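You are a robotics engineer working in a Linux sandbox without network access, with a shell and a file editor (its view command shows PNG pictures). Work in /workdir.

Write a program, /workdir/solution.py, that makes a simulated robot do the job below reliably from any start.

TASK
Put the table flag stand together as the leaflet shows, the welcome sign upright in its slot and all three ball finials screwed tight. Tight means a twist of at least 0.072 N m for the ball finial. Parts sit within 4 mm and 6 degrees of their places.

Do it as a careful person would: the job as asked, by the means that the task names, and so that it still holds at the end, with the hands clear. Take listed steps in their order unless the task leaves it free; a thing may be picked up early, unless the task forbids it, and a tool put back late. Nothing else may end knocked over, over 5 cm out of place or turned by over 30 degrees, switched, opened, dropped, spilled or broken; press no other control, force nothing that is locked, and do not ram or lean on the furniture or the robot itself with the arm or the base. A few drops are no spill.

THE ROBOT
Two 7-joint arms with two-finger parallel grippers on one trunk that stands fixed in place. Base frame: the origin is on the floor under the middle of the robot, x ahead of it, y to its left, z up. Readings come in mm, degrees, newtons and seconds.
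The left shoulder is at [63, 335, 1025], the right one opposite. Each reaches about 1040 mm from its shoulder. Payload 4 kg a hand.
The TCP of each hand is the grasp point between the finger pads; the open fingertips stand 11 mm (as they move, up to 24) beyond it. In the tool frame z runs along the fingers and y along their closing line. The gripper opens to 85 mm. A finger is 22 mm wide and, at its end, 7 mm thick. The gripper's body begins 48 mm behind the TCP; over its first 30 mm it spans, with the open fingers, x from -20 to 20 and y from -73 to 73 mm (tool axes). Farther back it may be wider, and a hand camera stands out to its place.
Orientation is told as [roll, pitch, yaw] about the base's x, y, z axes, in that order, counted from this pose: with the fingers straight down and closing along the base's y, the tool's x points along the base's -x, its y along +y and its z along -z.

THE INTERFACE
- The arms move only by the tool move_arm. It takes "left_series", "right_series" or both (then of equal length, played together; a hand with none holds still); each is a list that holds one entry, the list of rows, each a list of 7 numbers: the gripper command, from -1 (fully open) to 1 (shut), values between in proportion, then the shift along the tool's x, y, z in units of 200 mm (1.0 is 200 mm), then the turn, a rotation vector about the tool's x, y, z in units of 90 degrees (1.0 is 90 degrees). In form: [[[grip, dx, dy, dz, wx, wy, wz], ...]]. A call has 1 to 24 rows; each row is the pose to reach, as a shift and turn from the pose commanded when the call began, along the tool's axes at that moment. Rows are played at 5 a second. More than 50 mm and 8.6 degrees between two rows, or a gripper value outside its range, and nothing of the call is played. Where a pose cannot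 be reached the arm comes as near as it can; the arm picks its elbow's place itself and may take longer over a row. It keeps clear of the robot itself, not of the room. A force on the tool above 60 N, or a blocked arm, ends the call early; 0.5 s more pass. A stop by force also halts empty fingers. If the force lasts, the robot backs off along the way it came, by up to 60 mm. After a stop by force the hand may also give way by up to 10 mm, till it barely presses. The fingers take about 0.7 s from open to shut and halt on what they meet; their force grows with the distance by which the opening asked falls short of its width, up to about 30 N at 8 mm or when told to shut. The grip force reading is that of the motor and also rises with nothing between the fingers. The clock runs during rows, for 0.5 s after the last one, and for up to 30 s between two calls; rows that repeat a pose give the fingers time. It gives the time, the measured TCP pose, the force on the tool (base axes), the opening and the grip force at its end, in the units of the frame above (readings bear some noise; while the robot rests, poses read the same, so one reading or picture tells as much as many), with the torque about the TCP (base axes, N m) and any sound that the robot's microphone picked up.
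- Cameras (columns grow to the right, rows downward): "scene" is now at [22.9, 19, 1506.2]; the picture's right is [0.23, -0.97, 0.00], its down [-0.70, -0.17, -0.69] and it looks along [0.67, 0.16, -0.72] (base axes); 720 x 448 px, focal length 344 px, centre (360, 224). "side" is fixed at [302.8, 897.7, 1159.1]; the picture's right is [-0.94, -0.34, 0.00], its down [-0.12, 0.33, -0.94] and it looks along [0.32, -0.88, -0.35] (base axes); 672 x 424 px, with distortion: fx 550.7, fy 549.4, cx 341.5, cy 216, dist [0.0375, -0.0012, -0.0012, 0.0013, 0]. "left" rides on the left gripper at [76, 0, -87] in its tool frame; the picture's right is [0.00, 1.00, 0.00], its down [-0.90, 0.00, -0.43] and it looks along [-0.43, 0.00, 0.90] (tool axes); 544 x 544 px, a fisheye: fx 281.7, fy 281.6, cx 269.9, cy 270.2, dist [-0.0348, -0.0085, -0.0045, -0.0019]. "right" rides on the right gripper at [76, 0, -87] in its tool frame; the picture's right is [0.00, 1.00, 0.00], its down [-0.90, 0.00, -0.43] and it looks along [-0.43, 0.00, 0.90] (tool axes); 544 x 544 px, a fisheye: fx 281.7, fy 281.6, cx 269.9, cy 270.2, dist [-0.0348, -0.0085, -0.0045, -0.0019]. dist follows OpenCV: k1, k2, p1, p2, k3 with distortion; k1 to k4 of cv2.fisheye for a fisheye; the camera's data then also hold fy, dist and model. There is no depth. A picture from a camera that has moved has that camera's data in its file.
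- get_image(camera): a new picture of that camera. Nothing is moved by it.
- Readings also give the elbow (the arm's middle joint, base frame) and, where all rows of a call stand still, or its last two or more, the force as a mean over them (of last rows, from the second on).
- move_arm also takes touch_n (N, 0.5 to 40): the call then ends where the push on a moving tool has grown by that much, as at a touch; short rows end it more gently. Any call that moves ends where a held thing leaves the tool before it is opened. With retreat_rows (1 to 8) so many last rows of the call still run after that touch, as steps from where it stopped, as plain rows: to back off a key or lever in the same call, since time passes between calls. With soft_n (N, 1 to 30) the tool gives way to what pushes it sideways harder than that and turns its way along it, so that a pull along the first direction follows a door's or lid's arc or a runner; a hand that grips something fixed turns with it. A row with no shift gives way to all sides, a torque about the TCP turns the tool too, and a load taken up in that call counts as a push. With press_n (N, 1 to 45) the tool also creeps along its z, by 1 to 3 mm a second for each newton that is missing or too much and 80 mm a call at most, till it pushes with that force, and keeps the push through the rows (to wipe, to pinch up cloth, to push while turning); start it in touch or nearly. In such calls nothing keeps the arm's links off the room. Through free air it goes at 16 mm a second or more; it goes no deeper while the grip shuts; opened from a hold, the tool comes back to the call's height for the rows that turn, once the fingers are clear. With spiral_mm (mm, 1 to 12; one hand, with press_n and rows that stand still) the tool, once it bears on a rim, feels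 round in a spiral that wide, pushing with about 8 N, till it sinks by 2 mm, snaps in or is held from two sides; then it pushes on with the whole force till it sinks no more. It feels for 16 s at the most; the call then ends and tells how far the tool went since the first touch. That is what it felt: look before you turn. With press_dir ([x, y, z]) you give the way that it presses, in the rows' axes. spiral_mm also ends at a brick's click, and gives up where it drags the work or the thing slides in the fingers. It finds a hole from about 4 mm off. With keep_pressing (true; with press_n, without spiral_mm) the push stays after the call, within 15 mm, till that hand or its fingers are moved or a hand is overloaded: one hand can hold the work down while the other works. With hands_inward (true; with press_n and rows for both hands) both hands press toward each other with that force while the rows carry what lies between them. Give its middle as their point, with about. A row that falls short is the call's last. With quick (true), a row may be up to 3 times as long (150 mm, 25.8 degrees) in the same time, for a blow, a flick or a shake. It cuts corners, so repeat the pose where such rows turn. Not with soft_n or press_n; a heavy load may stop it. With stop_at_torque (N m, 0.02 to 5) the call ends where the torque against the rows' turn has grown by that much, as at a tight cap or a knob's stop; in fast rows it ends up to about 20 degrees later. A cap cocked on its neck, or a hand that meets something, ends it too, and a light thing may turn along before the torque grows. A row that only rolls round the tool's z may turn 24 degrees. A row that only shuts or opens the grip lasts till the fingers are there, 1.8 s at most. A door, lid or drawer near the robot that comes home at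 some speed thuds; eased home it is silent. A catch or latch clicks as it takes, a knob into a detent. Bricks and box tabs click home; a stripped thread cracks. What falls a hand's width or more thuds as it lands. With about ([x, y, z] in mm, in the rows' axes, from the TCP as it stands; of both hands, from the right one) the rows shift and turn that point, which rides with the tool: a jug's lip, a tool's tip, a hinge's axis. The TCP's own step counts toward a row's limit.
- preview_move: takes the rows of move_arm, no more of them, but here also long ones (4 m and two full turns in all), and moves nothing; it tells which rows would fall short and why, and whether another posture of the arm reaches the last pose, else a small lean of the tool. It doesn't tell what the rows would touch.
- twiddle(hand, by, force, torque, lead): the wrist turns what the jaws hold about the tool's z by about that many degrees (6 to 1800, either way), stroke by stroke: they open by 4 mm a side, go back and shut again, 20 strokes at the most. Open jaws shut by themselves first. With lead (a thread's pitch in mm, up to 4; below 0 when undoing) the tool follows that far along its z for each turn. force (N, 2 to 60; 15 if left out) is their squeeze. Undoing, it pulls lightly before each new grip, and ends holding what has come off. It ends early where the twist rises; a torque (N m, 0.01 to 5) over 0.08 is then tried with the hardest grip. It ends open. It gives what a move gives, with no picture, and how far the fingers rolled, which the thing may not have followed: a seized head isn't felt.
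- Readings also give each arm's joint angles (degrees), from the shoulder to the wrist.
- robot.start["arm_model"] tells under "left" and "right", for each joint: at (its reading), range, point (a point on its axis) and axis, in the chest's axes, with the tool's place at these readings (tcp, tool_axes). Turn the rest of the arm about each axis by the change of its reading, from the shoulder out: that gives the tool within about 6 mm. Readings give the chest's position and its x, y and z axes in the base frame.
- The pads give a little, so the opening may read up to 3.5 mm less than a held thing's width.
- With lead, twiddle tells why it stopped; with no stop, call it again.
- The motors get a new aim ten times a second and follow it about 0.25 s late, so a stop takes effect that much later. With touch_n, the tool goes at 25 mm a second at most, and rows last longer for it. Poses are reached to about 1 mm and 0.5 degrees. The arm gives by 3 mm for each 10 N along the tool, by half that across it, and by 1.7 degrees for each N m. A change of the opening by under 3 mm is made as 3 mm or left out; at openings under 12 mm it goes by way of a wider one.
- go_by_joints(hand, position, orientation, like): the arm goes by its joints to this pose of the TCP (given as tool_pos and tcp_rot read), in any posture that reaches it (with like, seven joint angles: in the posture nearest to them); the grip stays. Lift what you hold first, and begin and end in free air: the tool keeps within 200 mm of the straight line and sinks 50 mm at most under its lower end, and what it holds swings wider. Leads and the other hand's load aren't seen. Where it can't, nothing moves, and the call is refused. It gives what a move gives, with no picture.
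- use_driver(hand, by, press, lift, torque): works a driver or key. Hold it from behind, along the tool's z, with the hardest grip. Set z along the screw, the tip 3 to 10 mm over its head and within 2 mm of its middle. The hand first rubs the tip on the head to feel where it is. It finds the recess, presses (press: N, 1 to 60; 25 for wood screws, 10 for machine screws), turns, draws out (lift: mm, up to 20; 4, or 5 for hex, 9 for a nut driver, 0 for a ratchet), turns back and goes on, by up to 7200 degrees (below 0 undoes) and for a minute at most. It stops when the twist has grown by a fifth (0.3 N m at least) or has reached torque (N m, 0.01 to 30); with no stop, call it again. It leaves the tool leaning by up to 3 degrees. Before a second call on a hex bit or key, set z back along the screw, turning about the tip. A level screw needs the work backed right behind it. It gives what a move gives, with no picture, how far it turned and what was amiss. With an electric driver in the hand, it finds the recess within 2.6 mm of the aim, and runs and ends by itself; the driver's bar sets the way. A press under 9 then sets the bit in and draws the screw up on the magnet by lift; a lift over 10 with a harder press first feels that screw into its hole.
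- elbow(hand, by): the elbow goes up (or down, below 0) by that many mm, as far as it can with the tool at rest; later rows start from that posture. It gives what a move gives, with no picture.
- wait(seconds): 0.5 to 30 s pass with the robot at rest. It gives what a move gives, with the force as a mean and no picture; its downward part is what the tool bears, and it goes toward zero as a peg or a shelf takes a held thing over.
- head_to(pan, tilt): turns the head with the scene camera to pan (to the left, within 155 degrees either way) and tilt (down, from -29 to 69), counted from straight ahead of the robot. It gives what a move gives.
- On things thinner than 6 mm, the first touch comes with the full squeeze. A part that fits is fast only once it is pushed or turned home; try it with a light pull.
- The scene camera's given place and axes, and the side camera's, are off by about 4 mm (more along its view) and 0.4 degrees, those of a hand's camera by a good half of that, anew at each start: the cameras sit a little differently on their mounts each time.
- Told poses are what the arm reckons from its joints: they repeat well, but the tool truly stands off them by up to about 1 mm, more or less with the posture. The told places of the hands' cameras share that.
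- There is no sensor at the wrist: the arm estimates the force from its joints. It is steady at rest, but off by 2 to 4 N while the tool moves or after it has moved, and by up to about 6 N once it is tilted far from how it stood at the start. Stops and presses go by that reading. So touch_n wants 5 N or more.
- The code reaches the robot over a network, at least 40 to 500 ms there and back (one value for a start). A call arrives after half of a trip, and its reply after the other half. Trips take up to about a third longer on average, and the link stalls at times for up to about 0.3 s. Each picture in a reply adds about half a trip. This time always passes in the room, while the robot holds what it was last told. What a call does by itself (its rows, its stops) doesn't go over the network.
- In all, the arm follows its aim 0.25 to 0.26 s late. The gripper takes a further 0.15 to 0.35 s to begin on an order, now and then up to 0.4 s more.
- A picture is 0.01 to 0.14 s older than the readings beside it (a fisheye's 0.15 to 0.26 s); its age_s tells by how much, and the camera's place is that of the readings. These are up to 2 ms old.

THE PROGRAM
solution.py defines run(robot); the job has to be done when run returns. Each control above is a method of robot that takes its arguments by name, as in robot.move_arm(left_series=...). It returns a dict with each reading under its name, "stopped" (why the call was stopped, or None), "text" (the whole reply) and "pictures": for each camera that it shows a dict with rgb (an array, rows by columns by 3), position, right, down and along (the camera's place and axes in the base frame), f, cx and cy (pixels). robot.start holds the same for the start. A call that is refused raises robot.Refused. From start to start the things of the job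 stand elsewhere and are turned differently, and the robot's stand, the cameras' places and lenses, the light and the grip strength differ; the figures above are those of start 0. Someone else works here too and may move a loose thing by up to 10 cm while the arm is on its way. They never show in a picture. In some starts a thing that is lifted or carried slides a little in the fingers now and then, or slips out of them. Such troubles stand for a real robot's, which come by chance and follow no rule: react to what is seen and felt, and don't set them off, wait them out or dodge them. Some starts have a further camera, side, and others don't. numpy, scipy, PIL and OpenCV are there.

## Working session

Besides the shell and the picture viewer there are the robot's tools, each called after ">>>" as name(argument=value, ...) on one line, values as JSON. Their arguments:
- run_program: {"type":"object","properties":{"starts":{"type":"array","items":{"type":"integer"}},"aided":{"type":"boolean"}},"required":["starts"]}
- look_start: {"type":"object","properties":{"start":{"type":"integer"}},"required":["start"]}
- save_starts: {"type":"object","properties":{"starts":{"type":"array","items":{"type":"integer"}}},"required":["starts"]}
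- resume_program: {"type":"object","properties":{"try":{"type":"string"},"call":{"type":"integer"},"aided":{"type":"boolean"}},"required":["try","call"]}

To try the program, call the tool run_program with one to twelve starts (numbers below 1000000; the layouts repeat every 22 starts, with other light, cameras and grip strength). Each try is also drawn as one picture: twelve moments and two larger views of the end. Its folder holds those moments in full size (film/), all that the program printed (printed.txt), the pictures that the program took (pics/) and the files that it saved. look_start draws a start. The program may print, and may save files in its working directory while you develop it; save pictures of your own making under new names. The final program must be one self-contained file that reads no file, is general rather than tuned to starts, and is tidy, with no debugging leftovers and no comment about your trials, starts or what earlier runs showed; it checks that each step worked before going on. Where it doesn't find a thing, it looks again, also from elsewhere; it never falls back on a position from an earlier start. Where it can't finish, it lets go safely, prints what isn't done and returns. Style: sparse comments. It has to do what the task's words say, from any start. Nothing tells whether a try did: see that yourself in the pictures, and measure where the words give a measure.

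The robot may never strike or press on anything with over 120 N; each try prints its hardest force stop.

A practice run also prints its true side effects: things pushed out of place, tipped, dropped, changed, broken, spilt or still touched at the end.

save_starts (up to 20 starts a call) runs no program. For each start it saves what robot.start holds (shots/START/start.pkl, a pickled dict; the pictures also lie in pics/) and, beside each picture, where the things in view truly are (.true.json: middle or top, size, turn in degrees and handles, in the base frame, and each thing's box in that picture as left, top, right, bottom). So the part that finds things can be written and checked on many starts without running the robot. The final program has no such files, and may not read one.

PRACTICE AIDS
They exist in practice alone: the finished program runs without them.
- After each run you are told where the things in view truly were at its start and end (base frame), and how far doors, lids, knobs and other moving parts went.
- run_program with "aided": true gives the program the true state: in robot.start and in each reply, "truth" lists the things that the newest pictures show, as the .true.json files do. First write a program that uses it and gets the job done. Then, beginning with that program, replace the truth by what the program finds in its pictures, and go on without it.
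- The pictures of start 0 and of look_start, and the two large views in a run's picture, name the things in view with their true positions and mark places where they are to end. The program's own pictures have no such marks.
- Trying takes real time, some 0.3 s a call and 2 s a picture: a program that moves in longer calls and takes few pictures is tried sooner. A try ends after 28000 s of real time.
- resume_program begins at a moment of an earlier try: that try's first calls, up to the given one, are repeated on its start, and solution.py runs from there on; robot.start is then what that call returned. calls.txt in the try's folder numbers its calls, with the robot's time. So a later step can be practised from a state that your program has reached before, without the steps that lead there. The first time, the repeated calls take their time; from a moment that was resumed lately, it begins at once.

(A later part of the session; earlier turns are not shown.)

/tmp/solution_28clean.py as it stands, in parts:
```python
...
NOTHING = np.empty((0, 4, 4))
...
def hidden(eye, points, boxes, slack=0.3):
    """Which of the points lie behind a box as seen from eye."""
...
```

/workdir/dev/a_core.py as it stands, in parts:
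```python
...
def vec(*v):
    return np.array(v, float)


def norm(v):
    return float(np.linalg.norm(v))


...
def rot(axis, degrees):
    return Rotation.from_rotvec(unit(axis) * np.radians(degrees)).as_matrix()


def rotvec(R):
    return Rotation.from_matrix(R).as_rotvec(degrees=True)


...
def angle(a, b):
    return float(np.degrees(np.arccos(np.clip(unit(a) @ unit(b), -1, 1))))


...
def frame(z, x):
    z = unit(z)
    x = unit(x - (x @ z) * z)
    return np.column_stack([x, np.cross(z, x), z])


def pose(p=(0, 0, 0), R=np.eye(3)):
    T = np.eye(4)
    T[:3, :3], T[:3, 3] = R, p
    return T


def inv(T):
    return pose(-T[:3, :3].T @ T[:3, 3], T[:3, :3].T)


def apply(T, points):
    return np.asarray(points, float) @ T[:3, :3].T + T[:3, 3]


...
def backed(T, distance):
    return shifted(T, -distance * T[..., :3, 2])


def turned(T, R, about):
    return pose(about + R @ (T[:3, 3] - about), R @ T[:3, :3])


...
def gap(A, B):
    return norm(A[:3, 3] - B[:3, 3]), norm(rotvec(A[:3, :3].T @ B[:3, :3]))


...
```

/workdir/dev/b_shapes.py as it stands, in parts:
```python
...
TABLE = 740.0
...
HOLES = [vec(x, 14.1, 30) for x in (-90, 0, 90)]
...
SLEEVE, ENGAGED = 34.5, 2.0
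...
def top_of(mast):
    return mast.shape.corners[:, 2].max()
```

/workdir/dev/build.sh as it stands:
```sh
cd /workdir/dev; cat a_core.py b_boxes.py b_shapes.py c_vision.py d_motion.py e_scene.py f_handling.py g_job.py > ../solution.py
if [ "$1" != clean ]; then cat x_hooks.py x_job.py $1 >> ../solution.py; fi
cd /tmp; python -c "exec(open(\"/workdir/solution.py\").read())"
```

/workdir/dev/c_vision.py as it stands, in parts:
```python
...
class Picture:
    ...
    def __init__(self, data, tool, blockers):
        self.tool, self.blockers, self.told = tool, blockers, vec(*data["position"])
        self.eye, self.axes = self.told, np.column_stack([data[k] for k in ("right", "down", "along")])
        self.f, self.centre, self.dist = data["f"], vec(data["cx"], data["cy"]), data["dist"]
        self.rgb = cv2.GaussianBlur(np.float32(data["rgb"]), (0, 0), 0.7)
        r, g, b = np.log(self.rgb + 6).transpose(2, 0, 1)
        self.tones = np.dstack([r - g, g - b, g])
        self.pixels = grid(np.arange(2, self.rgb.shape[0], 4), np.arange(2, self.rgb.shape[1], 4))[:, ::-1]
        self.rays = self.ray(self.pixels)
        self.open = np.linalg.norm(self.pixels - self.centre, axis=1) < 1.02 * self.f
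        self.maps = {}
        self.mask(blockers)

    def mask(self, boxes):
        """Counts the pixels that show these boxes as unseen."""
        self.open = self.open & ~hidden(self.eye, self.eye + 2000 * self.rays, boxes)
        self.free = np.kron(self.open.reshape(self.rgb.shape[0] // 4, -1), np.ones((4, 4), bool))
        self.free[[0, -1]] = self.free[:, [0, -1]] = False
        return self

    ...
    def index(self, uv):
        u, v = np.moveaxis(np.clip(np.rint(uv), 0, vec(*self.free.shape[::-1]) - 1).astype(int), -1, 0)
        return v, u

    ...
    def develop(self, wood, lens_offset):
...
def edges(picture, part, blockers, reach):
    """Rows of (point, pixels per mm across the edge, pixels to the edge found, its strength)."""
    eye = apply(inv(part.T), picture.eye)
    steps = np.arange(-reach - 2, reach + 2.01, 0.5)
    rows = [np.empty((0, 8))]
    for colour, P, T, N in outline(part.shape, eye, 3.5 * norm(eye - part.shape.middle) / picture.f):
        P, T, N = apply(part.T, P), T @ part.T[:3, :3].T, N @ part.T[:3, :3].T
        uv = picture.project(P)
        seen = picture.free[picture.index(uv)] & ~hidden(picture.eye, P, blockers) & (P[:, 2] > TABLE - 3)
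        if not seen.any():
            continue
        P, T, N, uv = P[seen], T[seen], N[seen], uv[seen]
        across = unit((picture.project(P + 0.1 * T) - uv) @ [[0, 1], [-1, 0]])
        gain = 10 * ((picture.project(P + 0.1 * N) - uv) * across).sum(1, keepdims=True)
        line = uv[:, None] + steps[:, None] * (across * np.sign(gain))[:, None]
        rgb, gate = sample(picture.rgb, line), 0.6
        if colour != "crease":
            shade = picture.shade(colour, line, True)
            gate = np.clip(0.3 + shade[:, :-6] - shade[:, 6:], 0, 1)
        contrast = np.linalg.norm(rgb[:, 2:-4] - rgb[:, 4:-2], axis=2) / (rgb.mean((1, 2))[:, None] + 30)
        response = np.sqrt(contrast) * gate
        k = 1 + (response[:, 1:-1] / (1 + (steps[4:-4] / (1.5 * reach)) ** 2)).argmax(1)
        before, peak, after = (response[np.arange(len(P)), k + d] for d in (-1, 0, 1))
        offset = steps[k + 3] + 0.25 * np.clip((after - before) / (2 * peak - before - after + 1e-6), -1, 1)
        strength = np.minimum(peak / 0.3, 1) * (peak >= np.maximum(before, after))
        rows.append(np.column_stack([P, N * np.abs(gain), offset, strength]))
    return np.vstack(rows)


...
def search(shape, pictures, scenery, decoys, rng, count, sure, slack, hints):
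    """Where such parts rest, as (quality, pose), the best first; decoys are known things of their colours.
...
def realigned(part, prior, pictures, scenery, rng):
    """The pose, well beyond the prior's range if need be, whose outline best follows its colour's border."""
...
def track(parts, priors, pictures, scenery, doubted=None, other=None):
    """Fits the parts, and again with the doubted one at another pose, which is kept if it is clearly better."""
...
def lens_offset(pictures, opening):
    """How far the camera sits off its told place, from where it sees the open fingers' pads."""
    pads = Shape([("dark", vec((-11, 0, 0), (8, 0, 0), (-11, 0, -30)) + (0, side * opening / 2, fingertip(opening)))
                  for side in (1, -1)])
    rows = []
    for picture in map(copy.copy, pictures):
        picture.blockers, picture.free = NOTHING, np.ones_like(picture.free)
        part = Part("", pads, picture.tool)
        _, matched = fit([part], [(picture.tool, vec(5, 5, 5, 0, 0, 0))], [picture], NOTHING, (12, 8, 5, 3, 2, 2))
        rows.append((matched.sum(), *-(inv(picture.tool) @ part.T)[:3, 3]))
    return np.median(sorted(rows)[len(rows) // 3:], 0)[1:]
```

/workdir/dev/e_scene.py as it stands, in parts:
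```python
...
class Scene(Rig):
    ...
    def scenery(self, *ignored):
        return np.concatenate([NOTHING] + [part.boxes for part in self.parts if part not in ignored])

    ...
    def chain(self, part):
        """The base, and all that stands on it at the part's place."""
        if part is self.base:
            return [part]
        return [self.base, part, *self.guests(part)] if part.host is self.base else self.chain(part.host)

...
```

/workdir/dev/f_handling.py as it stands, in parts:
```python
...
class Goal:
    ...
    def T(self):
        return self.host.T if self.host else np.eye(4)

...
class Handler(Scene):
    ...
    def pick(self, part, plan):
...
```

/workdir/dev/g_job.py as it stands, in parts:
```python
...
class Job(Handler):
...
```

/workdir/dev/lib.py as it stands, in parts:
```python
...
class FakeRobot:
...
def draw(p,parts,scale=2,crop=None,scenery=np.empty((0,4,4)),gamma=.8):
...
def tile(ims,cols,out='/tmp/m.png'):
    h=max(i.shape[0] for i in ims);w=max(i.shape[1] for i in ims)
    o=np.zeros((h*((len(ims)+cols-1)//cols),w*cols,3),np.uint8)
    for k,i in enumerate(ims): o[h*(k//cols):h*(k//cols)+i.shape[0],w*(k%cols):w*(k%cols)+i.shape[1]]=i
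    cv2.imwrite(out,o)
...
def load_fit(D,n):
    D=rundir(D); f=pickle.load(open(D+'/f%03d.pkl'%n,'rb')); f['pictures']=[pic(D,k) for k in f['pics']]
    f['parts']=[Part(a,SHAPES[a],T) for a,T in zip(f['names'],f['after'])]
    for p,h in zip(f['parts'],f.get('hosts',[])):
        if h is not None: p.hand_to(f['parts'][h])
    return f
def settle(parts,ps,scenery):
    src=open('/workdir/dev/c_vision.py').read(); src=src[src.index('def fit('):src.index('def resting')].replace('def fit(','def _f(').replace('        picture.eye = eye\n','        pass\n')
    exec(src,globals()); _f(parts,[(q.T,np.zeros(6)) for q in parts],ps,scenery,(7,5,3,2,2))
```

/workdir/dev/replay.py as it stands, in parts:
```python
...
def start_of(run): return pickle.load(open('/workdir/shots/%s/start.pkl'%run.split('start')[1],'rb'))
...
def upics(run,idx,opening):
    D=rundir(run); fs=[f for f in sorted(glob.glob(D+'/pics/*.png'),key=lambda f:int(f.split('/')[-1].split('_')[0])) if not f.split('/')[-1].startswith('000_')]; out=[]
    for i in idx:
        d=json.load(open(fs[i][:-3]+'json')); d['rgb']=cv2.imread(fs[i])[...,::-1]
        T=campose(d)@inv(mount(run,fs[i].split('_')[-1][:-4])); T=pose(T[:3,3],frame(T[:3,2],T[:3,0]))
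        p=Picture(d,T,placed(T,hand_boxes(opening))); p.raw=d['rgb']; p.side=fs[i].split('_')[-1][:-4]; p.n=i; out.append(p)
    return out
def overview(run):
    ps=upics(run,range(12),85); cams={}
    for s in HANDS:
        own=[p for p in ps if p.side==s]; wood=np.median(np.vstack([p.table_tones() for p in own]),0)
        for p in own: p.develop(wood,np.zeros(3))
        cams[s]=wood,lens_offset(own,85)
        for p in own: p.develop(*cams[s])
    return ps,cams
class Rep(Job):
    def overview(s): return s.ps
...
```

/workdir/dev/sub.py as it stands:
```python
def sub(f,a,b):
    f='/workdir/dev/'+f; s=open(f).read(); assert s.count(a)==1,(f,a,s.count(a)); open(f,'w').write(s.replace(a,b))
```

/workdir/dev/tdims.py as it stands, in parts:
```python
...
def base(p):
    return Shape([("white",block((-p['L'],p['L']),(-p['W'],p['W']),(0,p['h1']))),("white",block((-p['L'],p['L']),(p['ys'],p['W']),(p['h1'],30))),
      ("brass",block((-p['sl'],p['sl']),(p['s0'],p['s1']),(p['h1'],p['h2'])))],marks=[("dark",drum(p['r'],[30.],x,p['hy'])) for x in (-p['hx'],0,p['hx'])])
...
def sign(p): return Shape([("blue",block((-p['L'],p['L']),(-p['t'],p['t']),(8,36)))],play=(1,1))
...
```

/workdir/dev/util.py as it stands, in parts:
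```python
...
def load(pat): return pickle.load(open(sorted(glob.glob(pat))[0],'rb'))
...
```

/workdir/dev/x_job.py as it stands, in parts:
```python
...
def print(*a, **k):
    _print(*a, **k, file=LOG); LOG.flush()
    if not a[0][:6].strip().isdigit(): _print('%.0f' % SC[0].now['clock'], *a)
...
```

```bash
cd /workdir/dev; cat > tslip.py <<'EOF'
import glob,re,os
for f in sorted(glob.glob('/workdir/runs/0[2-4]*/log.txt')):
    L=open(f).read().split('\n'); pick=None
    for i,l in enumerate(L):
        if ' pick ' in l: pick=(i,l)
        if 'left the tool' in l and l.startswith('Could') and pick:
            name=' '.join(pick[1].split()[2:4]); t=[x for x in L[pick[0]:i] if 'close_in' in x]
            nxt=[x for x in L[i+1:i+3] if x[:6].strip().isdigit()]
            e=[x for x in L[i:] if 'examine '+name in x][:1]
            print(f.split('/')[-2],'|',pick[1][11:80],'| dt',(int(nxt[0][:6])-int(t[-1][:6])) if t and nxt else '?',[x.split()[1] for x in L[pick[0]+1:i] if x[:6].strip().isdigit()][-2:],'|',e[0][14:70] if e else '')
EOF
python tslip.py | grep -i finial; echo; python tslip.py | grep -vi finial;  sed -n '/left the tool/p' ../runs/045_start2*/printed.txt
```

```text
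028_start52 |  ball finial left w18 slew 0 lean 28 [621.3 121.3 768.1] | dt 9 ['close_in', 'fit_load'] |  ball finial True p218 [581.8  76.  748.8] err [-1.2  0.
035_start75 |  ball finial left w18 slew 0 lean 15 [574.5 226.9 767.7] | dt 1 ['close_in'] |  ball finial True p206 [568.2 228.4 749.4] err [ 0.2 -0.
035_start82 |  ball finial left w18 slew 0 lean 26 [614.9 148.6 767.5] | dt 2 ['close_in'] |  ball finial True p178 [ 689.5 -144.4  748.7] err [-0.5 
035_start85 |  ball finial left w18 slew 0 lean 4 [680.3 380.2 765.9] | dt 2 ['close_in'] |  ball finial True p112 [553.3 327.1 748.2] err [ 0.3  0.
038_start87 |  ball finial right w18 slew 0 lean 28 [553.7 190.1 768.2] | dt 10 ['close_in', 'fit_load'] |  ball finial True p206 [681.7 372.2 748.2] err [ 0.7  0.
038_start91 |  ball finial left w18 slew 0 lean 27 [725.4 252.9 768.5] | dt 1 ['close_in'] |  ball finial True p235 [626.6 251.3 748.8] err [-0.4  0.
038_start92 |  ball finial left w18 slew 0 lean 20 [740.5 263.2 767.9] | dt 2 ['close_in'] |  ball finial True p33 [719.6 226.3 748.2] err [-0.4  0.3
038_start92 |  ball finial right w18 slew 0 lean 26 [618.   -6.7 768.5] | dt 2 ['!', 'close_in'] |  ball finial True p184 [548.8  87.1 748.7] err [-0.2  0.
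039_start94 |  ball finial right w18 slew 0 lean 27 [626.  -17.5 767.6] | dt 6 ['close_in', 'fit_load'] |  ball finial True p130 [534.  -92.  747.8] err [-0.  -0.
039_start99 |  ball finial left w18 slew 0 lean 26 [564.1 168.3 767.3] | dt 2 ['close_in'] |  ball finial True p125 [563.4 169.7 748.9] err [ 0.4  0.
040_start106 |  ball finial left w18 slew 0 lean 11 [639.5 461.7 767.3] | dt 16 ['close_in', 'fit_load'] |  ball finial True p237 [841.4 305.8 749.3] err [-0.6 -0.
040_start109 |  ball finial left w18 slew 0 lean 7 [796.3 252.1 766.9] | dt 2 ['close_in'] |  ball finial True p64 [805.5 253.2 748.3] err [ 0.5  0.2
044_start130 |  ball finial left w18 slew 0 lean 8 [748.4 211.5 767.8] | dt 2 ['close_in'] |  ball finial True p124 [582.2 -80.3 747.7] err [ 0.2  0.
044_start130 |  ball finial left w18 slew 0 lean 18 [564.8 228.8 768.1] | dt 3 ['!', 'close_in'] |  ball finial True p227 [554.2 235.7 750.3] err [-0.8 -1.
044_start131 |  ball finial right w18 slew 0 lean 31 [556.  116.6 769.2] | dt 6 ['close_in', 'fit_load'] |  ball finial True p176 [538.5  70.6 748.4] err [-0.5 -0.
044_start131 |  ball finial left w18 slew 0 lean 26 [532.   80.8 767.9] | dt 5 ['close_in', 'fit_load'] |  ball finial True p194 [514.7  48.5 749. ] err [ 0.7  0.
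044_start131 |  ball finial left w30 slew -15 lean 58 [590.3 -32.9 762.9] | dt 11 ['fit_load', 'carry'] |  ball finial False p253 [ 835.7 -417.2  822.7] err [ 117

031_start55 |  tall mast left w12 slew 0 lean 45 [747.6 339.7 814.7] | dt 13 ['fit_load', '!'] |  tall mast True p77 [831.5  69.1 745.1] err [ 1.5 -0.9 -
031_start59 |  pink flag left w55 slew 0 lean 21 [784.2 -41.5 771.2] | dt 6 ['close_in', 'fit_load'] |  pink flag True p118 [723.5 -14.5 753.2] err [ 0.5 -0.5 
033_start4 |  welcome sign right w36 slew 0 lean 1 [560.5  55.3 764.1] | dt 18 ['close_in', 'fit_load'] |  welcome sign True p54 [613.6  19.3 742.5] err [0.6 0.3 
033_start9 |  welcome sign left w36 slew 0 lean 1 [ 523.6 -103.5  764.2] | dt 9 ['close_in', 'fit_load'] |  welcome sign True p55 [548.8 -99.4 741.8] err [-0.2 -0.
034_start0 |  welcome sign left w36 slew 0 lean 2 [545.2  11.7 764.7] | dt 7 ['close_in', 'fit_load'] |  welcome sign False p50 [745.4  10.1 755.7] err [ 355.4 
035_start82 |  welcome sign right w4 slew 0 lean 16 [616.5   5.2 789.6] | dt 2 ['close_in'] |  welcome sign True p39 [615.    5.  767.7] err [-1.   1.
035_start83 |  red flag right w55 slew 0 lean 5 [ 700.6 -212.8  761.7] | dt 13 ['close_in', 'fit_load'] |  red flag True p127 [797.4 153.3 767.8] err [0.4 1.3 0.8
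038_start91 |  white flag right w14 slew 0 lean 24 [557.2 -40.4 771.7] | dt 3 ['close_in'] |  white flag True p153 [584.6 -26.  745.1] err [-0.4 -1. 
038_start93 |  red flag left w55 slew 8 lean 25 [797.3 -20.4 763.2] | dt 1 ['close_in'] |  red flag True p57 [792.4 -19.2 743.4] err [-0.6 -0.2 -0
039_start97 |  red flag left w2 slew 0 lean 30 [ 641.3 -151.8  812.7] | dt 5 ['close_in', 'fit_load'] |  red flag True p110 [ 556.6 -173.5  744.6] err [-0.4 -0.
039_start98 |  welcome sign left w4 slew 0 lean 30 [636.8  13.6 794.3] | dt 1 ['close_in'] |  welcome sign True p43 [637.7   7.5 766.3] err [-0.3  2.
039_start98 |  white flag left w2 slew 0 lean 15 [623.3 190.8 801.9] | dt 6 ['close_in', 'fit_load'] |  white flag True p107 [587.2 233.4 769.5] err [0.2 0.4 2
040_start106 |  white flag left w55 slew 0 lean 5 [547.6 240.6 761.5] | dt 11 ['close_in', 'fit_load'] |  white flag True p85 [893.8 -75.3 746.2] err [-0.2  0.7 
040_start107 |  white flag left w2 slew 0 lean 30 [677.6 -97.5 799.6] | dt 2 ['close_in'] |  white flag True p83 [692.1 -93.2 766.5] err [ 0.1 -0.2 
040_start109 |  red flag right w55 slew -30 lean 21 [ 607.4 -146.1  777.2] | dt ? [] |  red flag True p23 [ 598.3 -168.5  754. ] err [-0.7  0.5
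040_start109 |  red flag right w14 slew 0 lean 25 [ 578.8 -210.3  769.9] | dt 3 ['!', 'close_in'] |  red flag True p160 [ 605.5 -183.1  751.6] err [-0.5 -1.
040_start109 |  pink flag right w2 slew 0 lean 15 [ 731.5 -195.   800.1] | dt 1 ['close_in'] |  pink flag True p135 [ 743.4 -206.4  767. ] err [-0.6 -0
041_start113 |  welcome sign left w4 slew 0 lean 15 [612.2 135.7 796.7] | dt 5 ['close_in', 'fit_load'] | 
Could not put the white flag on: stopped (left hand): the held thing left the tool; the commanded pose is now the measured one
Could not bring the red flag forward: stopped (left hand): the held thing left the tool; the commanded pose is now the measured one
Could not put a finial on: stopped (right hand): the held thing left the tool; the commanded pose is now the measured one
Could not put the pink flag on: stopped in row 6 (right hand): the held thing left the tool; the commanded pose is now the measured one
Could not put the pink flag on: stopped (right hand): the held thing left the tool; the commanded pose is now the measured one
```

```bash
cd /workdir/dev; export OMP_NUM_THREADS=1; cat > t203.py <<'EOF'
from replay import *
import json
run='045_start203'
ps,cams=overview(run); print(cams)
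th={t['name']:t for t in json.load(open('/workdir/shots/203/pics/000_scene.true.json'))['things']}
b=th['flag stand base']; print(b['centre'],b['yaw'])
def get(i,j):
    a,=upics(run,[i],2); c,=upics(run,[j],20)
    bl=np.concatenate([a.blockers,c.blockers])
    out=[]
    for p in (a,c):
        p.blockers=bl; p.mask(bl); p.develop(*cams[p.side]); out.append(p)
    return out
job=Job(FakeRobot(start_of(run)))
job.base.T=pose((*b['centre'][:2],TABLE),rot(Z,b['yaw']))
mast=job.masts[1]; mast.host=job.base; mast.local=pose(HOLES[2]-21*Z)
flag=job.flags[2]
class H: pass
hand=H(); ims=[]
if __name__=='__main__':
  for k,(i,j) in enumerate([(96,98),(99,100),(101,102),(103,104)]):
    P=get(i,j); hand.T=P[0].tool
    if not k:
        x=np.cross(hand.T[:3,1],Z); x*=np.sign(x@(hand.T[:3,3]-mast.T[:3,3]))
        flag.host=hand; flag.T=pose(apply(mast.T,(top_of(mast)-SLEEVE+70)*Z),frame(Z,x))
    parts=job.chain(mast); priors=[*map(job.prior,parts),(backed(hand.T,-15),vec(2,.6,2,3,8,3))]
    other=realigned(flag,priors[-1],P,job.scenery(flag),job.rng)
    print('realigned',np.array(gap(other,flag.T)))
    before=flag.T
    seen,m=track([*parts,flag],priors,P,NOTHING,flag,other)
    print(i,j,'moved',np.array(gap(before,flag.T)),'tilt',flag.T[:3,2],'mast',mast.T[:3,2],seen[-1],m[-1],(inv(flag.local))[:3,3], rotvec(inv(flag.local)[:3,:3]))
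    ims+=[draw(p,[job.base,mast,flag],2.5,(flag.T[:3,3]-20*Z,105)) for p in P]
  tile(ims,3)
EOF
python t203.py
```

```text
{'left': (array([0.14, 0.22, 4.87], dtype=float32), array([-0.72,  1.69,  1.06])), 'right': (array([0.15, 0.2 , 4.83], dtype=float32), array([-1.76,  1.66,  0.27]))}
[714.0, 102.0, 755.0] -89.0
realigned [ 6.74 12.95]
96 98 moved [2.09 3.35] tilt [-0.05 -0.03  1.  ] mast [ 0.01 -0.01  1.  ] [56 84] [15.7  32.44] [23.4   2.89 30.92] [ -2.59 150.28  -3.09]
realigned [ 8.13 13.76]
99 100 moved [0.38 1.05] tilt [-0.03 -0.02  1.  ] mast [ 0.01 -0.01  1.  ] [54 87] [15.29 17.46] [23.08  2.58 30.97] [ -3.37 149.75  -2.15]
realigned [3.23 5.97]
101 102 moved [0.33 1.09] tilt [ 0.1  -0.13  0.99] mast [ 0.02 -0.01  1.  ] [55 94] [20.   26.89] [23.02  2.04 31.03] [ -3.87 149.52  -0.8 ]
realigned [10.69 17.36]
103 104 moved [1.66 2.23] tilt [ 0.08 -0.1   0.99] mast [0.06 0.01 1.  ] [55 78] [19.34 26.96] [23.05  1.95 31.57] [ -2.07 151.32  -1.04]
```

View /tmp/m.png

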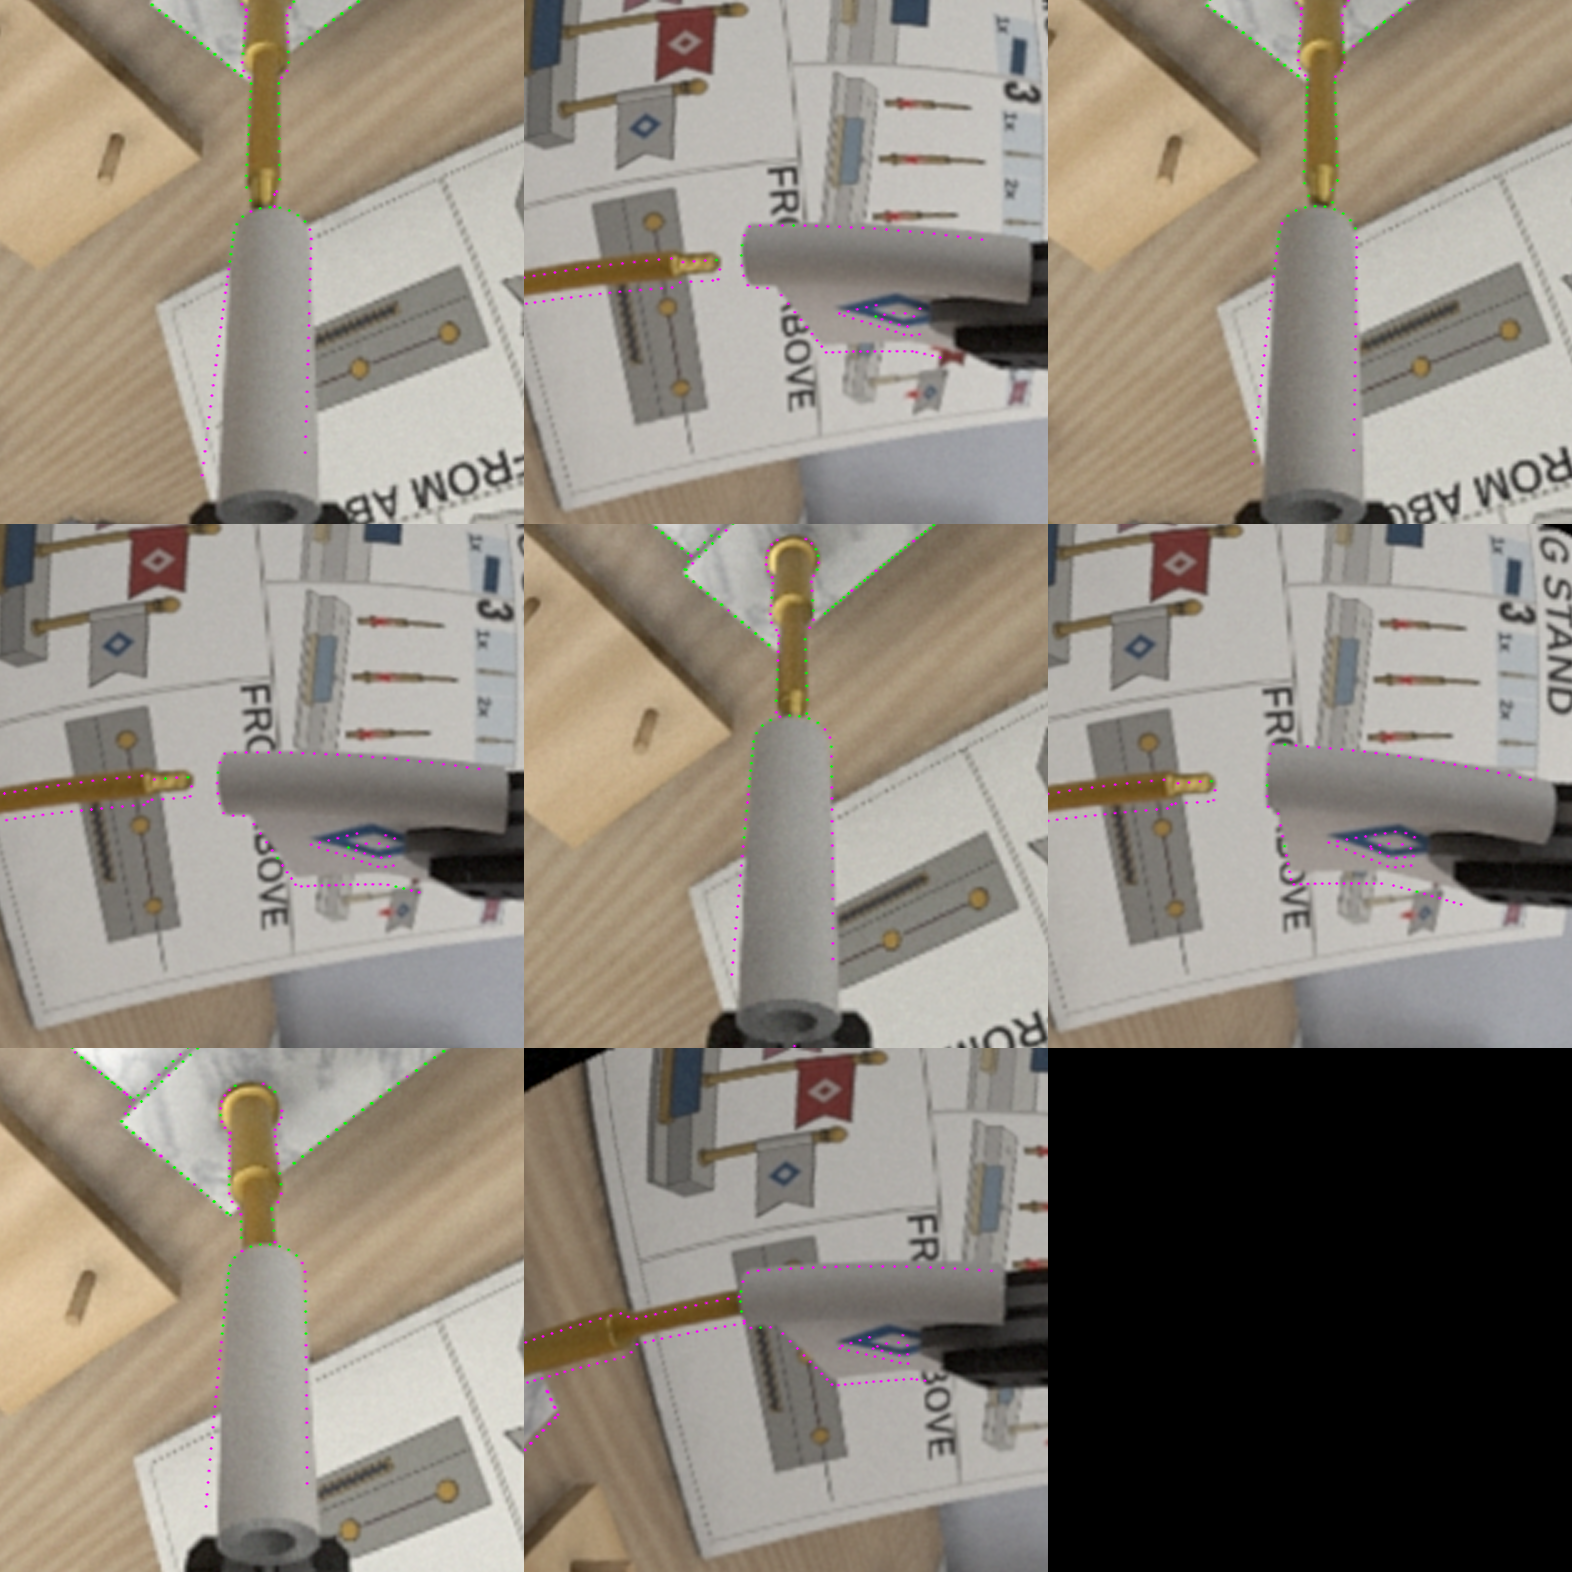

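```bash
cd /workdir/dev; cat > tpart.py <<'EOF'
import glob,re
n=0
for f in sorted(glob.glob('/workdir/runs/0[2-4]*/log.txt')):
    L=open(f).read().split('\n'); pick=''
    for i,l in enumerate(L):
        if ' pick ' in l: pick=l
        m=re.search(r' offset \[(.*)\]',l)
        if m and 'flag' in pick:
            v=[float(x) for x in m.group(1).split()]; n+=1
            if v[1]>5:
                nxt=[x for x in L[i+1:i+12] if ' offset ' in x or 'Could' in x or ' carry' in x][:2]
                print(f.split('/')[-2],l[:6],pick[11:40],v,'->',[x[7:60] for x in nxt])
print(n)
EOF
python tpart.py; cat mkres.py; cat restore.py | head -40
```

```text
027_start0    995  pink flag left w2 slew 0 lea [0.8, 70.7, 0.6] -> [' offset [0.4 2.1 0.4]', ' offset [0.4 0.8 1. ]']
027_start0   1175  red flag left w14 slew 0 lea [1.2, 70.1, 0.2] -> [' offset [0.6 0.1 0.3]', ' offset [0.3 0.6 1. ]']
027_start12    647  white flag right w2 slew 0 l [0.3, 70.7, 0.3] -> [' offset [0.8 0.9 0.2]', ' offset [0.7 0.9 0.7]']
027_start12   1165  red flag right w14 slew 0 le [0.4, 70.0, 0.2] -> [' offset [0.6 0.5 1. ]', ' offset [0.6 0.4 1.3]']
027_start17   1050  white flag right w2 slew 0 l [1.3, 65.5, 8.9] -> ["ot put the white flag on: the white flag can't be pla", "ot put the white flag on: the white flag can't be pla"]
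027_start17   1836  white flag right w2 slew 0 l [0.9, 70.0, 0.5] -> [' offset [0.8 1.1 0.5]', ' offset [0.8 1.8 2. ]']
027_start7    897  pink flag left w2 slew 0 lea [0.3, 70.3, 0.3] -> [' offset [0.2 1.8 0.3]', ' offset [0.5 1.8 1.4]']
027_start7   1161  red flag left w2 slew 0 lean [1.1, 69.9, 0.4] -> [' offset [0.8 0.8 0.5]', ' offset [0.6 0.8 0.9]']
027_start9   1069  white flag right w2 slew 0 l [0.4, 70.3, 0.8] -> [' offset [0.3 2.2 0.5]', ' offset [0.7 1.7 1.2]']
504
# python mkres.py RUN N LIMIT [extra python run with j] : hooked build that starts from the state known at picture N
from restore import *
import subprocess
D=rundir(sys.argv[1]); n=int(sys.argv[2]); d=pickle.load(open(D+'/p%03d.pkl'%n,'rb')); c=cams(D)
L=lambda a: None if a is None else np.asarray(a).tolist()
open('/tmp/x_res.py','w').write(f'''
ARM={START['arm_model']!r}
PARTS={[L(T) for _,T in d['parts']]!r}
HOSTS={d['hosts']!r}
CAMS={ {k:(L(v[0]),L(v[1])) for k,v in c.items()}!r}
LIMIT={sys.argv[3]}
_jinit=Job.__init__
def jinit(j,robot):
    robot.start.setdefault('arm_model',ARM)
    _jinit(j,robot)
    for p,T in zip(j.parts,PARTS): p.local=None if T is None else np.array(T)
    for p,h in zip(j.parts,HOSTS):
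        if isinstance(h,int): p.hand_to(j.parts[h])
    j.cameras={{a:tuple(map(np.array,CAMS[a.side])) for a in j.arms}}
    ys=beads(j.scenery(j.leaflet))[:,1]; j.span=vec(ys.min(),ys.max()); j.gathered=[p.middle for p in j.pieces if p.local is not None]
    {sys.argv[4] if len(sys.argv)>4 else 'pass'}
Job.__init__=jinit
''')
subprocess.run(['sh','/workdir/dev/build.sh','/tmp/x_res.py'])
from lib import *
def restore(D,n):
    D=rundir(D); d=pickle.load(open(D+'/p%03d.pkl'%n,'rb')); j=Job(FakeRobot(d['now'])); j.cameras={a:1 for a in j.arms}
    for p,(_,T) in zip(j.parts,d['parts']): p.local=T
    for p,h in zip(j.parts,d['hosts']):
        if isinstance(h,int): p.hand_to(j.parts[h])
        elif h: a=j.arms[h=='right']; p.hand_to(a); a.load=p
    ys=beads(j.scenery(j.leaflet))[:,1]; j.span=vec(ys.min(),ys.max())
    return j
def sketch(j,extra=(),out='/tmp/m.png'):
    ims=[]
    for A,o in ((np.array([[0,-1,0],[-1,0,0]]),(700,1050)),(np.array([[1,0,0],[0,0,-1]]),(0,1500))):
        im=np.full((1050,1400 if not ims else 1100,3),255,np.uint8)
        for bs,c in ((j.scenery(j.leaflet),(0,120,0)),(j.arms[0].boxes(),(255,0,0)),(j.arms[1].boxes(),(0,0,255)),(extra,(0,0,0))):
            for B in bs: cv2.polylines(im,[cv2.convexHull(np.int32(apply(B,grid((-1,1),(-1,1),(-1,1))*B[3,:3])@A.T+o))],True,c,1,cv2.LINE_AA)
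        ims.append(im)
    cv2.imwrite(out,cv2.resize(np.hstack(ims),None,fx=.6,fy=.6,interpolation=cv2.INTER_AREA))
```

```bash
cd /workdir/dev; export OMP_NUM_THREADS=1; cat > tflag.py <<'EOF'
# held-flag fits at the hover: error of the sleeve's foot and axis against the fit that went in well
from lib import *
import re
def cases(kind):
    out=[]
    for f in sorted(glob.glob('/workdir/runs/0[34]*/log.txt')):
        D=os.path.dirname(f)
        if D.split('/')[-1][:3]<'038': continue
        L=open(f).read().split('\n'); last=None
        for i,l in enumerate(L):
            if ' pick ' in l: last=None; pick=l
            m=re.search(r' fit_load f(\d+) p\S+,',l)
            if m and kind in pick:
                if ' offset ' in ''.join(L[i+1:i+2]):
                    if last: out.append((D,last)); last=None
                else: last=int(m.group(1))
    return out
def evaluate(C,slides=(0,9,-9),show=False):
    rows=[]; rng=np.random.default_rng(0)
    for D,n in C:
        f=load_fit(D,n); parts=f['parts']; part=parts[-1]; ref=part.T; ps=f['pictures']; locs=[p.local for p in parts]
        ts=[t for t in ps[0].truth+ps[-1].truth if t['name']==part.name]
        if not ts: continue
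        t=min(ts,key=lambda t:norm(part.middle-t['centre'])); F,sig=f['priors'][-1]
        for s in slides:
            for p,l in zip(parts,locs): p.local=l
            part.T=turned(ref,rot(F[:3,1],s),F[:3,3])
            sc=np.concatenate([f['scenery']]+[p.boxes for p in parts[:-1]])
            other=realigned(part,f['priors'][-1],ps,sc,rng); ro=gap(other,ref)[1]
            seen,m=track(parts,f['priors'],ps,f['scenery'],part,other)
            tilt=angle(part.T[:3,2],Z); tilt=min(tilt,180-tilt); tt=min(t['tilt'],180-t['tilt'])
            rows.append((s,gap(part.T,ref)[1],norm(part.middle-t['centre']),abs(tilt-tt),ro,m[-1].sum(),seen[-1].sum()))
            if show and rows[-1][1]>3: print(D[-12:],n,np.array(rows[-1]))
    A=np.array(rows)
    for s in slides:
        B=A[A[:,0]==s]; print(s,len(B),'turn mean %.1f >3: %d >6: %d | centre %.2f | tilt err %.2f max %.0f| realigned off %.1f | matched %.0f/%.0f'%(B[:,1].mean(),(B[:,1]>3).sum(),(B[:,1]>6).sum(),B[:,2].mean(),B[:,3].mean(),B[:,3].max(),B[:,4].mean(),B[:,5].mean(),B[:,6].mean()))
if __name__=='__main__':
    for kind in sys.argv[1:]:
        C=cases(kind); print(kind,len(C)); evaluate(C[-40:],show=True)
EOF
time python tflag.py 'white flag'
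```

```text
white flag 42
044_start137 27 [  9.     3.69   1.05   3.77   8.93  55.67 142.  ]
0 40 turn mean 0.2 >3: 0 >6: 0 | centre 1.36 | tilt err 0.39 max 1| realigned off 2.9 | matched 132/268
9 40 turn mean 0.4 >3: 1 >6: 0 | centre 1.34 | tilt err 0.49 max 4| realigned off 3.8 | matched 131/267
-9 40 turn mean 0.3 >3: 0 >6: 0 | centre 1.35 | tilt err 0.50 max 2| realigned off 3.6 | matched 131/268
real	0m51.287s
user	0m50.159s
sys	0m1.004s
```

```bash
cd /workdir/dev; export OMP_NUM_THREADS=1; cat sub.py; cat > e.py <<'EOF'
from sub import sub
sub('c_vision.py',"""        seen = picture.free[picture.index(uv)] & ~hidden(picture.eye, P, blockers) & (P[:, 2] > TABLE - 3)
""","""        seen = picture.shows(uv) & ~hidden(picture.eye, P, blockers) & (P[:, 2] > TABLE - 3)
""")
sub('c_vision.py',"""        self.open = np.linalg.norm(self.pixels - self.centre, axis=1) < 1.02 * self.f
        self.maps = {}
        self.mask(blockers)
""","""        self.open, self.maps = self.shows(self.pixels), {}
        self.mask(blockers)

    def shows(self, uv):
        within = ((uv > 1) & (uv < vec(*self.rgb.shape[1::-1]) - 2)).all(-1)
        return within & (np.linalg.norm(uv - self.centre, axis=-1) < 1.02 * self.f)
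""")
sub('c_vision.py',"""        picture.blockers, picture.free = NOTHING, np.ones_like(picture.free)
""","""        picture.blockers = NOTHING
""")
EOF
python e.py; sed -i 's/(uv > 1) & (uv < vec(\*self.rgb.shape\[1::-1\]) - 2)/(uv > 1) \& (uv < vec(*self.rgb.shape[1::-1]) - 1)/' c_vision.py; python t203.py; python tflag.py 'white flag'
```

```text
def sub(f,a,b):
    f='/workdir/dev/'+f; s=open(f).read(); assert s.count(a)==1,(f,a,s.count(a)); open(f,'w').write(s.replace(a,b))
{'left': (array([0.14, 0.22, 4.87], dtype=float32), array([-0.72,  1.69,  1.06])), 'right': (array([0.15, 0.2 , 4.83], dtype=float32), array([-1.76,  1.66,  0.27]))}
[714.0, 102.0, 755.0] -89.0
realigned [ 6.74 12.95]
96 98 moved [2.82 3.8 ] tilt [-0.04  0.    1.  ] mast [ 0.01 -0.01  1.  ] [ 74 100] [23.08 25.45] [24.02  1.99 30.67] [ -4.59 150.87  -0.2 ]
realigned [ 9.11 13.77]
99 100 moved [0.42 0.78] tilt [-0.02  0.02  1.  ] mast [ 0.01 -0.01  1.  ] [ 74 104] [33.91 24.45] [24.49  1.46 30.43] [ -4.67 151.18   0.78]
realigned [4.83 9.25]
101 102 moved [0.31 0.72] tilt [ 0.1  -0.1   0.99] mast [ 0.02 -0.01  1.  ] [ 78 102] [42.82 23.51] [24.12  0.97 30.68] [ -3.86 150.97   1.24]
realigned [ 6.13 11.43]
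103 104 moved [1.68 2.08] tilt [ 0.1  -0.06  0.99] mast [0.05 0.02 1.  ] [87 85] [45.4 32.2] [23.41  0.13 31.43] [ -1.39 151.87   1.94]
white flag 42
040_start115 34 [ -9.     5.49   2.89   5.61  10.24  55.85 175.  ]
044_start137 27 [  9.    12.79   2.23  12.87   8.93  49.33 172.  ]
044_start137 27 [ -9.     6.38   1.84   6.31  11.93  56.79 171.  ]
0 40 turn mean 0.3 >3: 0 >6: 0 | centre 1.36 | tilt err 0.46 max 1| realigned off 2.9 | matched 147/300
9 40 turn mean 0.7 >3: 1 >6: 1 | centre 1.34 | tilt err 0.77 max 13| realigned off 3.8 | matched 147/299
-9 40 turn mean 0.7 >3: 2 >6: 1 | centre 1.38 | tilt err 0.80 max 6| realigned off 3.6 | matched 145/299
```

View /tmp/m.png

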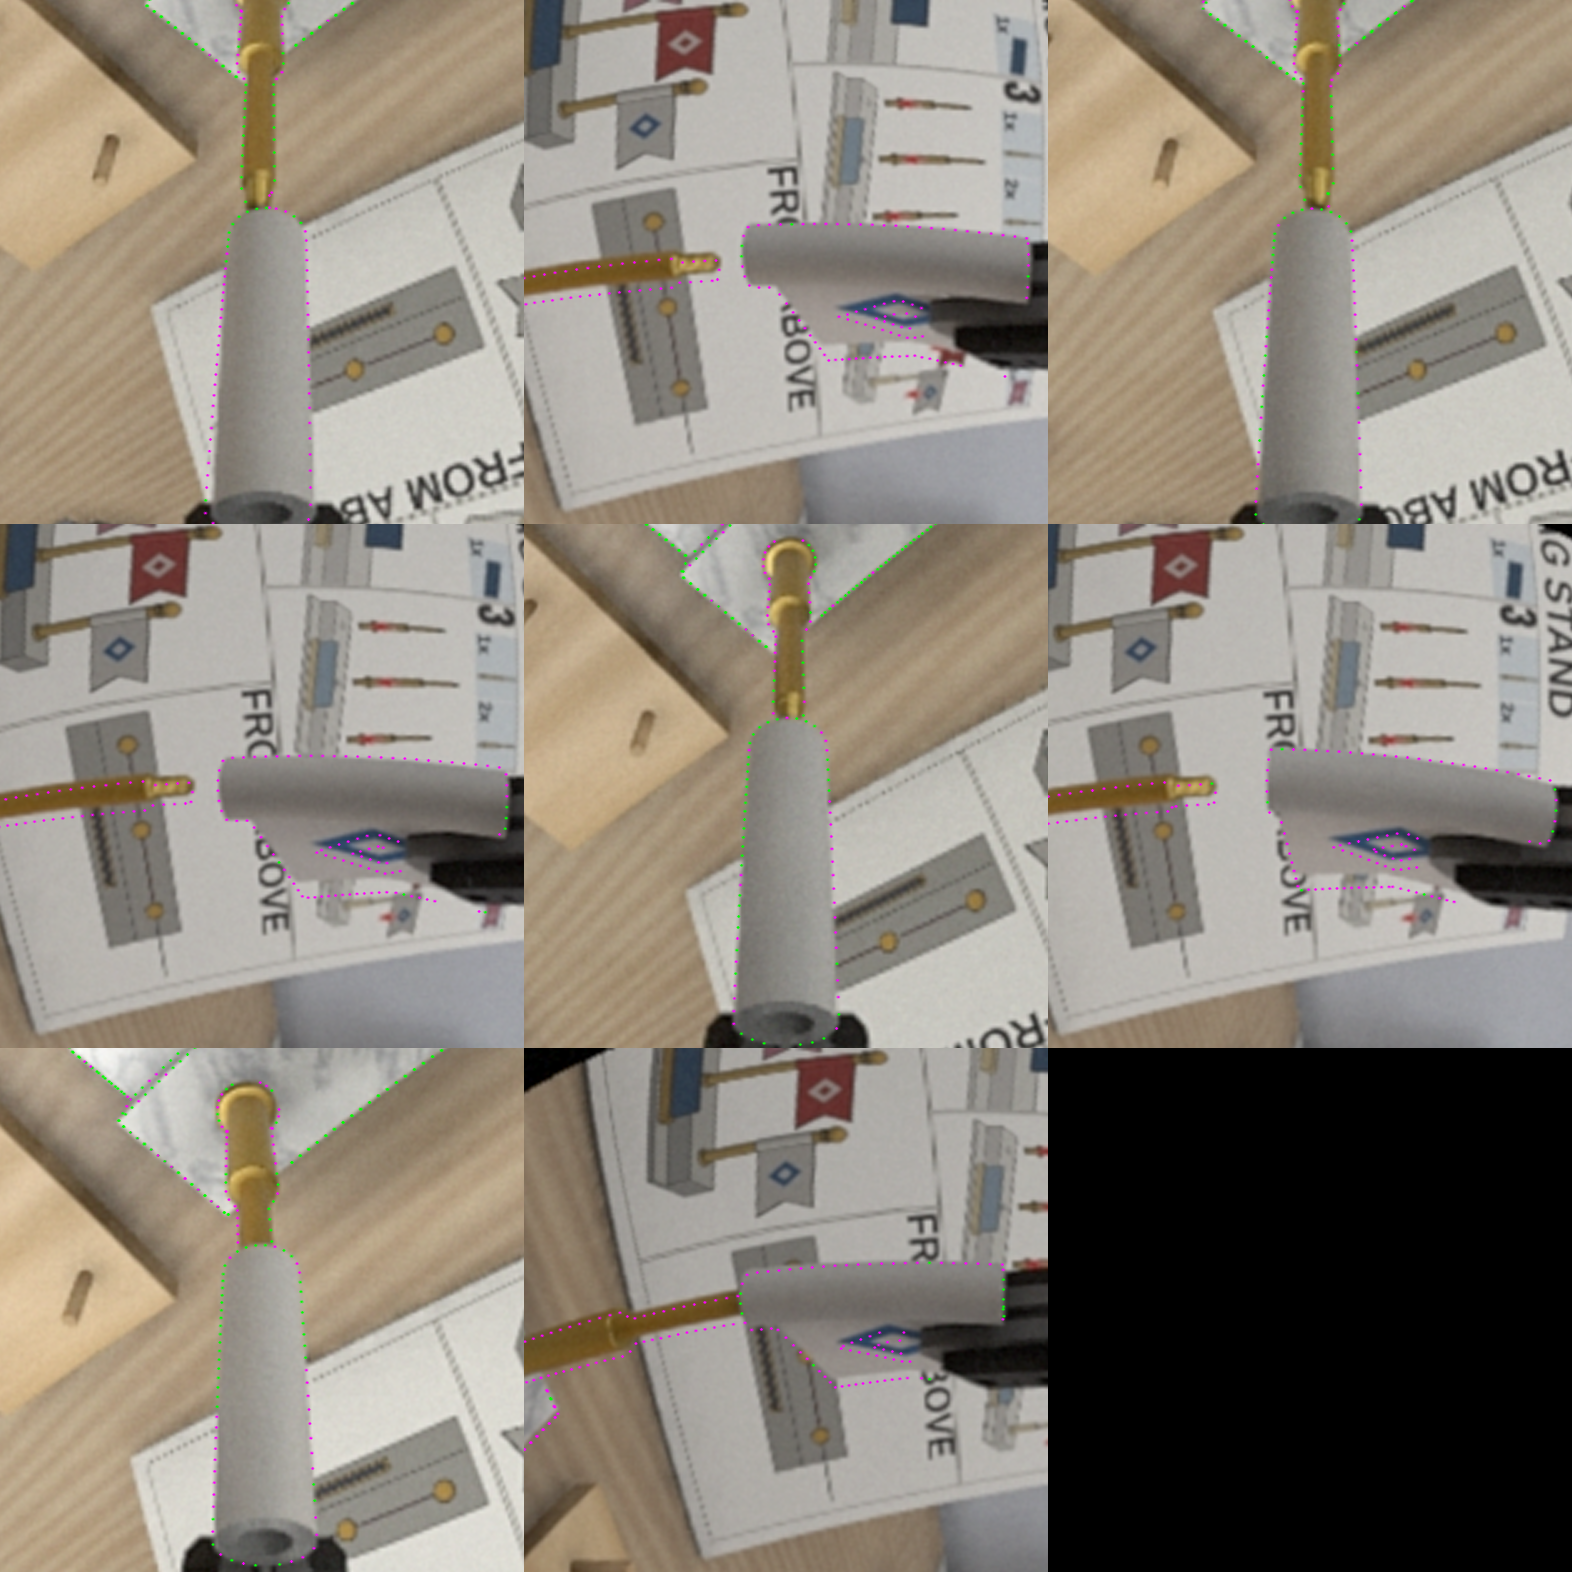

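```bash
cd /workdir/dev; export OMP_NUM_THREADS=1; cp old45/c_vision.py .; cat > tq.py <<'EOF'
import glob,re,numpy as np
rows={}
for f in sorted(glob.glob('/workdir/runs/0[34]*/log.txt')):
    if f.split('/')[-2][:3]<'035': continue
    L=open(f).read().split('\n')
    for i,l in enumerate(L):
        m=re.search(r' fit_load f(\d+) p\S+,\S+ .*; (white|red fl|pink f) +((?:\d+/\d+ )+)',l)
        if m and ' offset ' not in L[i+1]:
            r=[int(a)/(int(b)+3) for a,b in (x.split('/') for x in m.group(3).split())]
            n=[int(x.split('/')[0]) for x in m.group(3).split()]
            rows.setdefault(m.group(2),[]).append((sorted(r)[-2],r[-1],sum(n),n[-1]))
for k,v in rows.items():
    v=np.array(v); print(k,len(v)); print(np.round(np.percentile(v,[2,5,10,20,50],axis=0),2))
EOF
python tq.py
```

```text
white 181
[[  0.2    0.29  65.4   11.8 ]
 [  0.31   0.36  79.    15.  ]
 [  0.35   0.4   99.    31.  ]
 [  0.38   0.44 117.    46.  ]
 [  0.44   0.52 145.    79.  ]]
pink f 190
[[  0.37   0.55 105.    16.56]
 [  0.54   0.57 111.    21.45]
 [  0.58   0.61 121.9   28.  ]
 [  0.6    0.64 135.    44.  ]
 [  0.65   0.69 194.5   85.  ]]
red fl 188
[[  0.38   0.34  98.48   9.4 ]
 [  0.56   0.55 112.05  16.75]
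 [  0.6    0.62 141.    43.  ]
 [  0.64   0.66 174.    60.4 ]
 [  0.7    0.74 213.5   81.5 ]]
```

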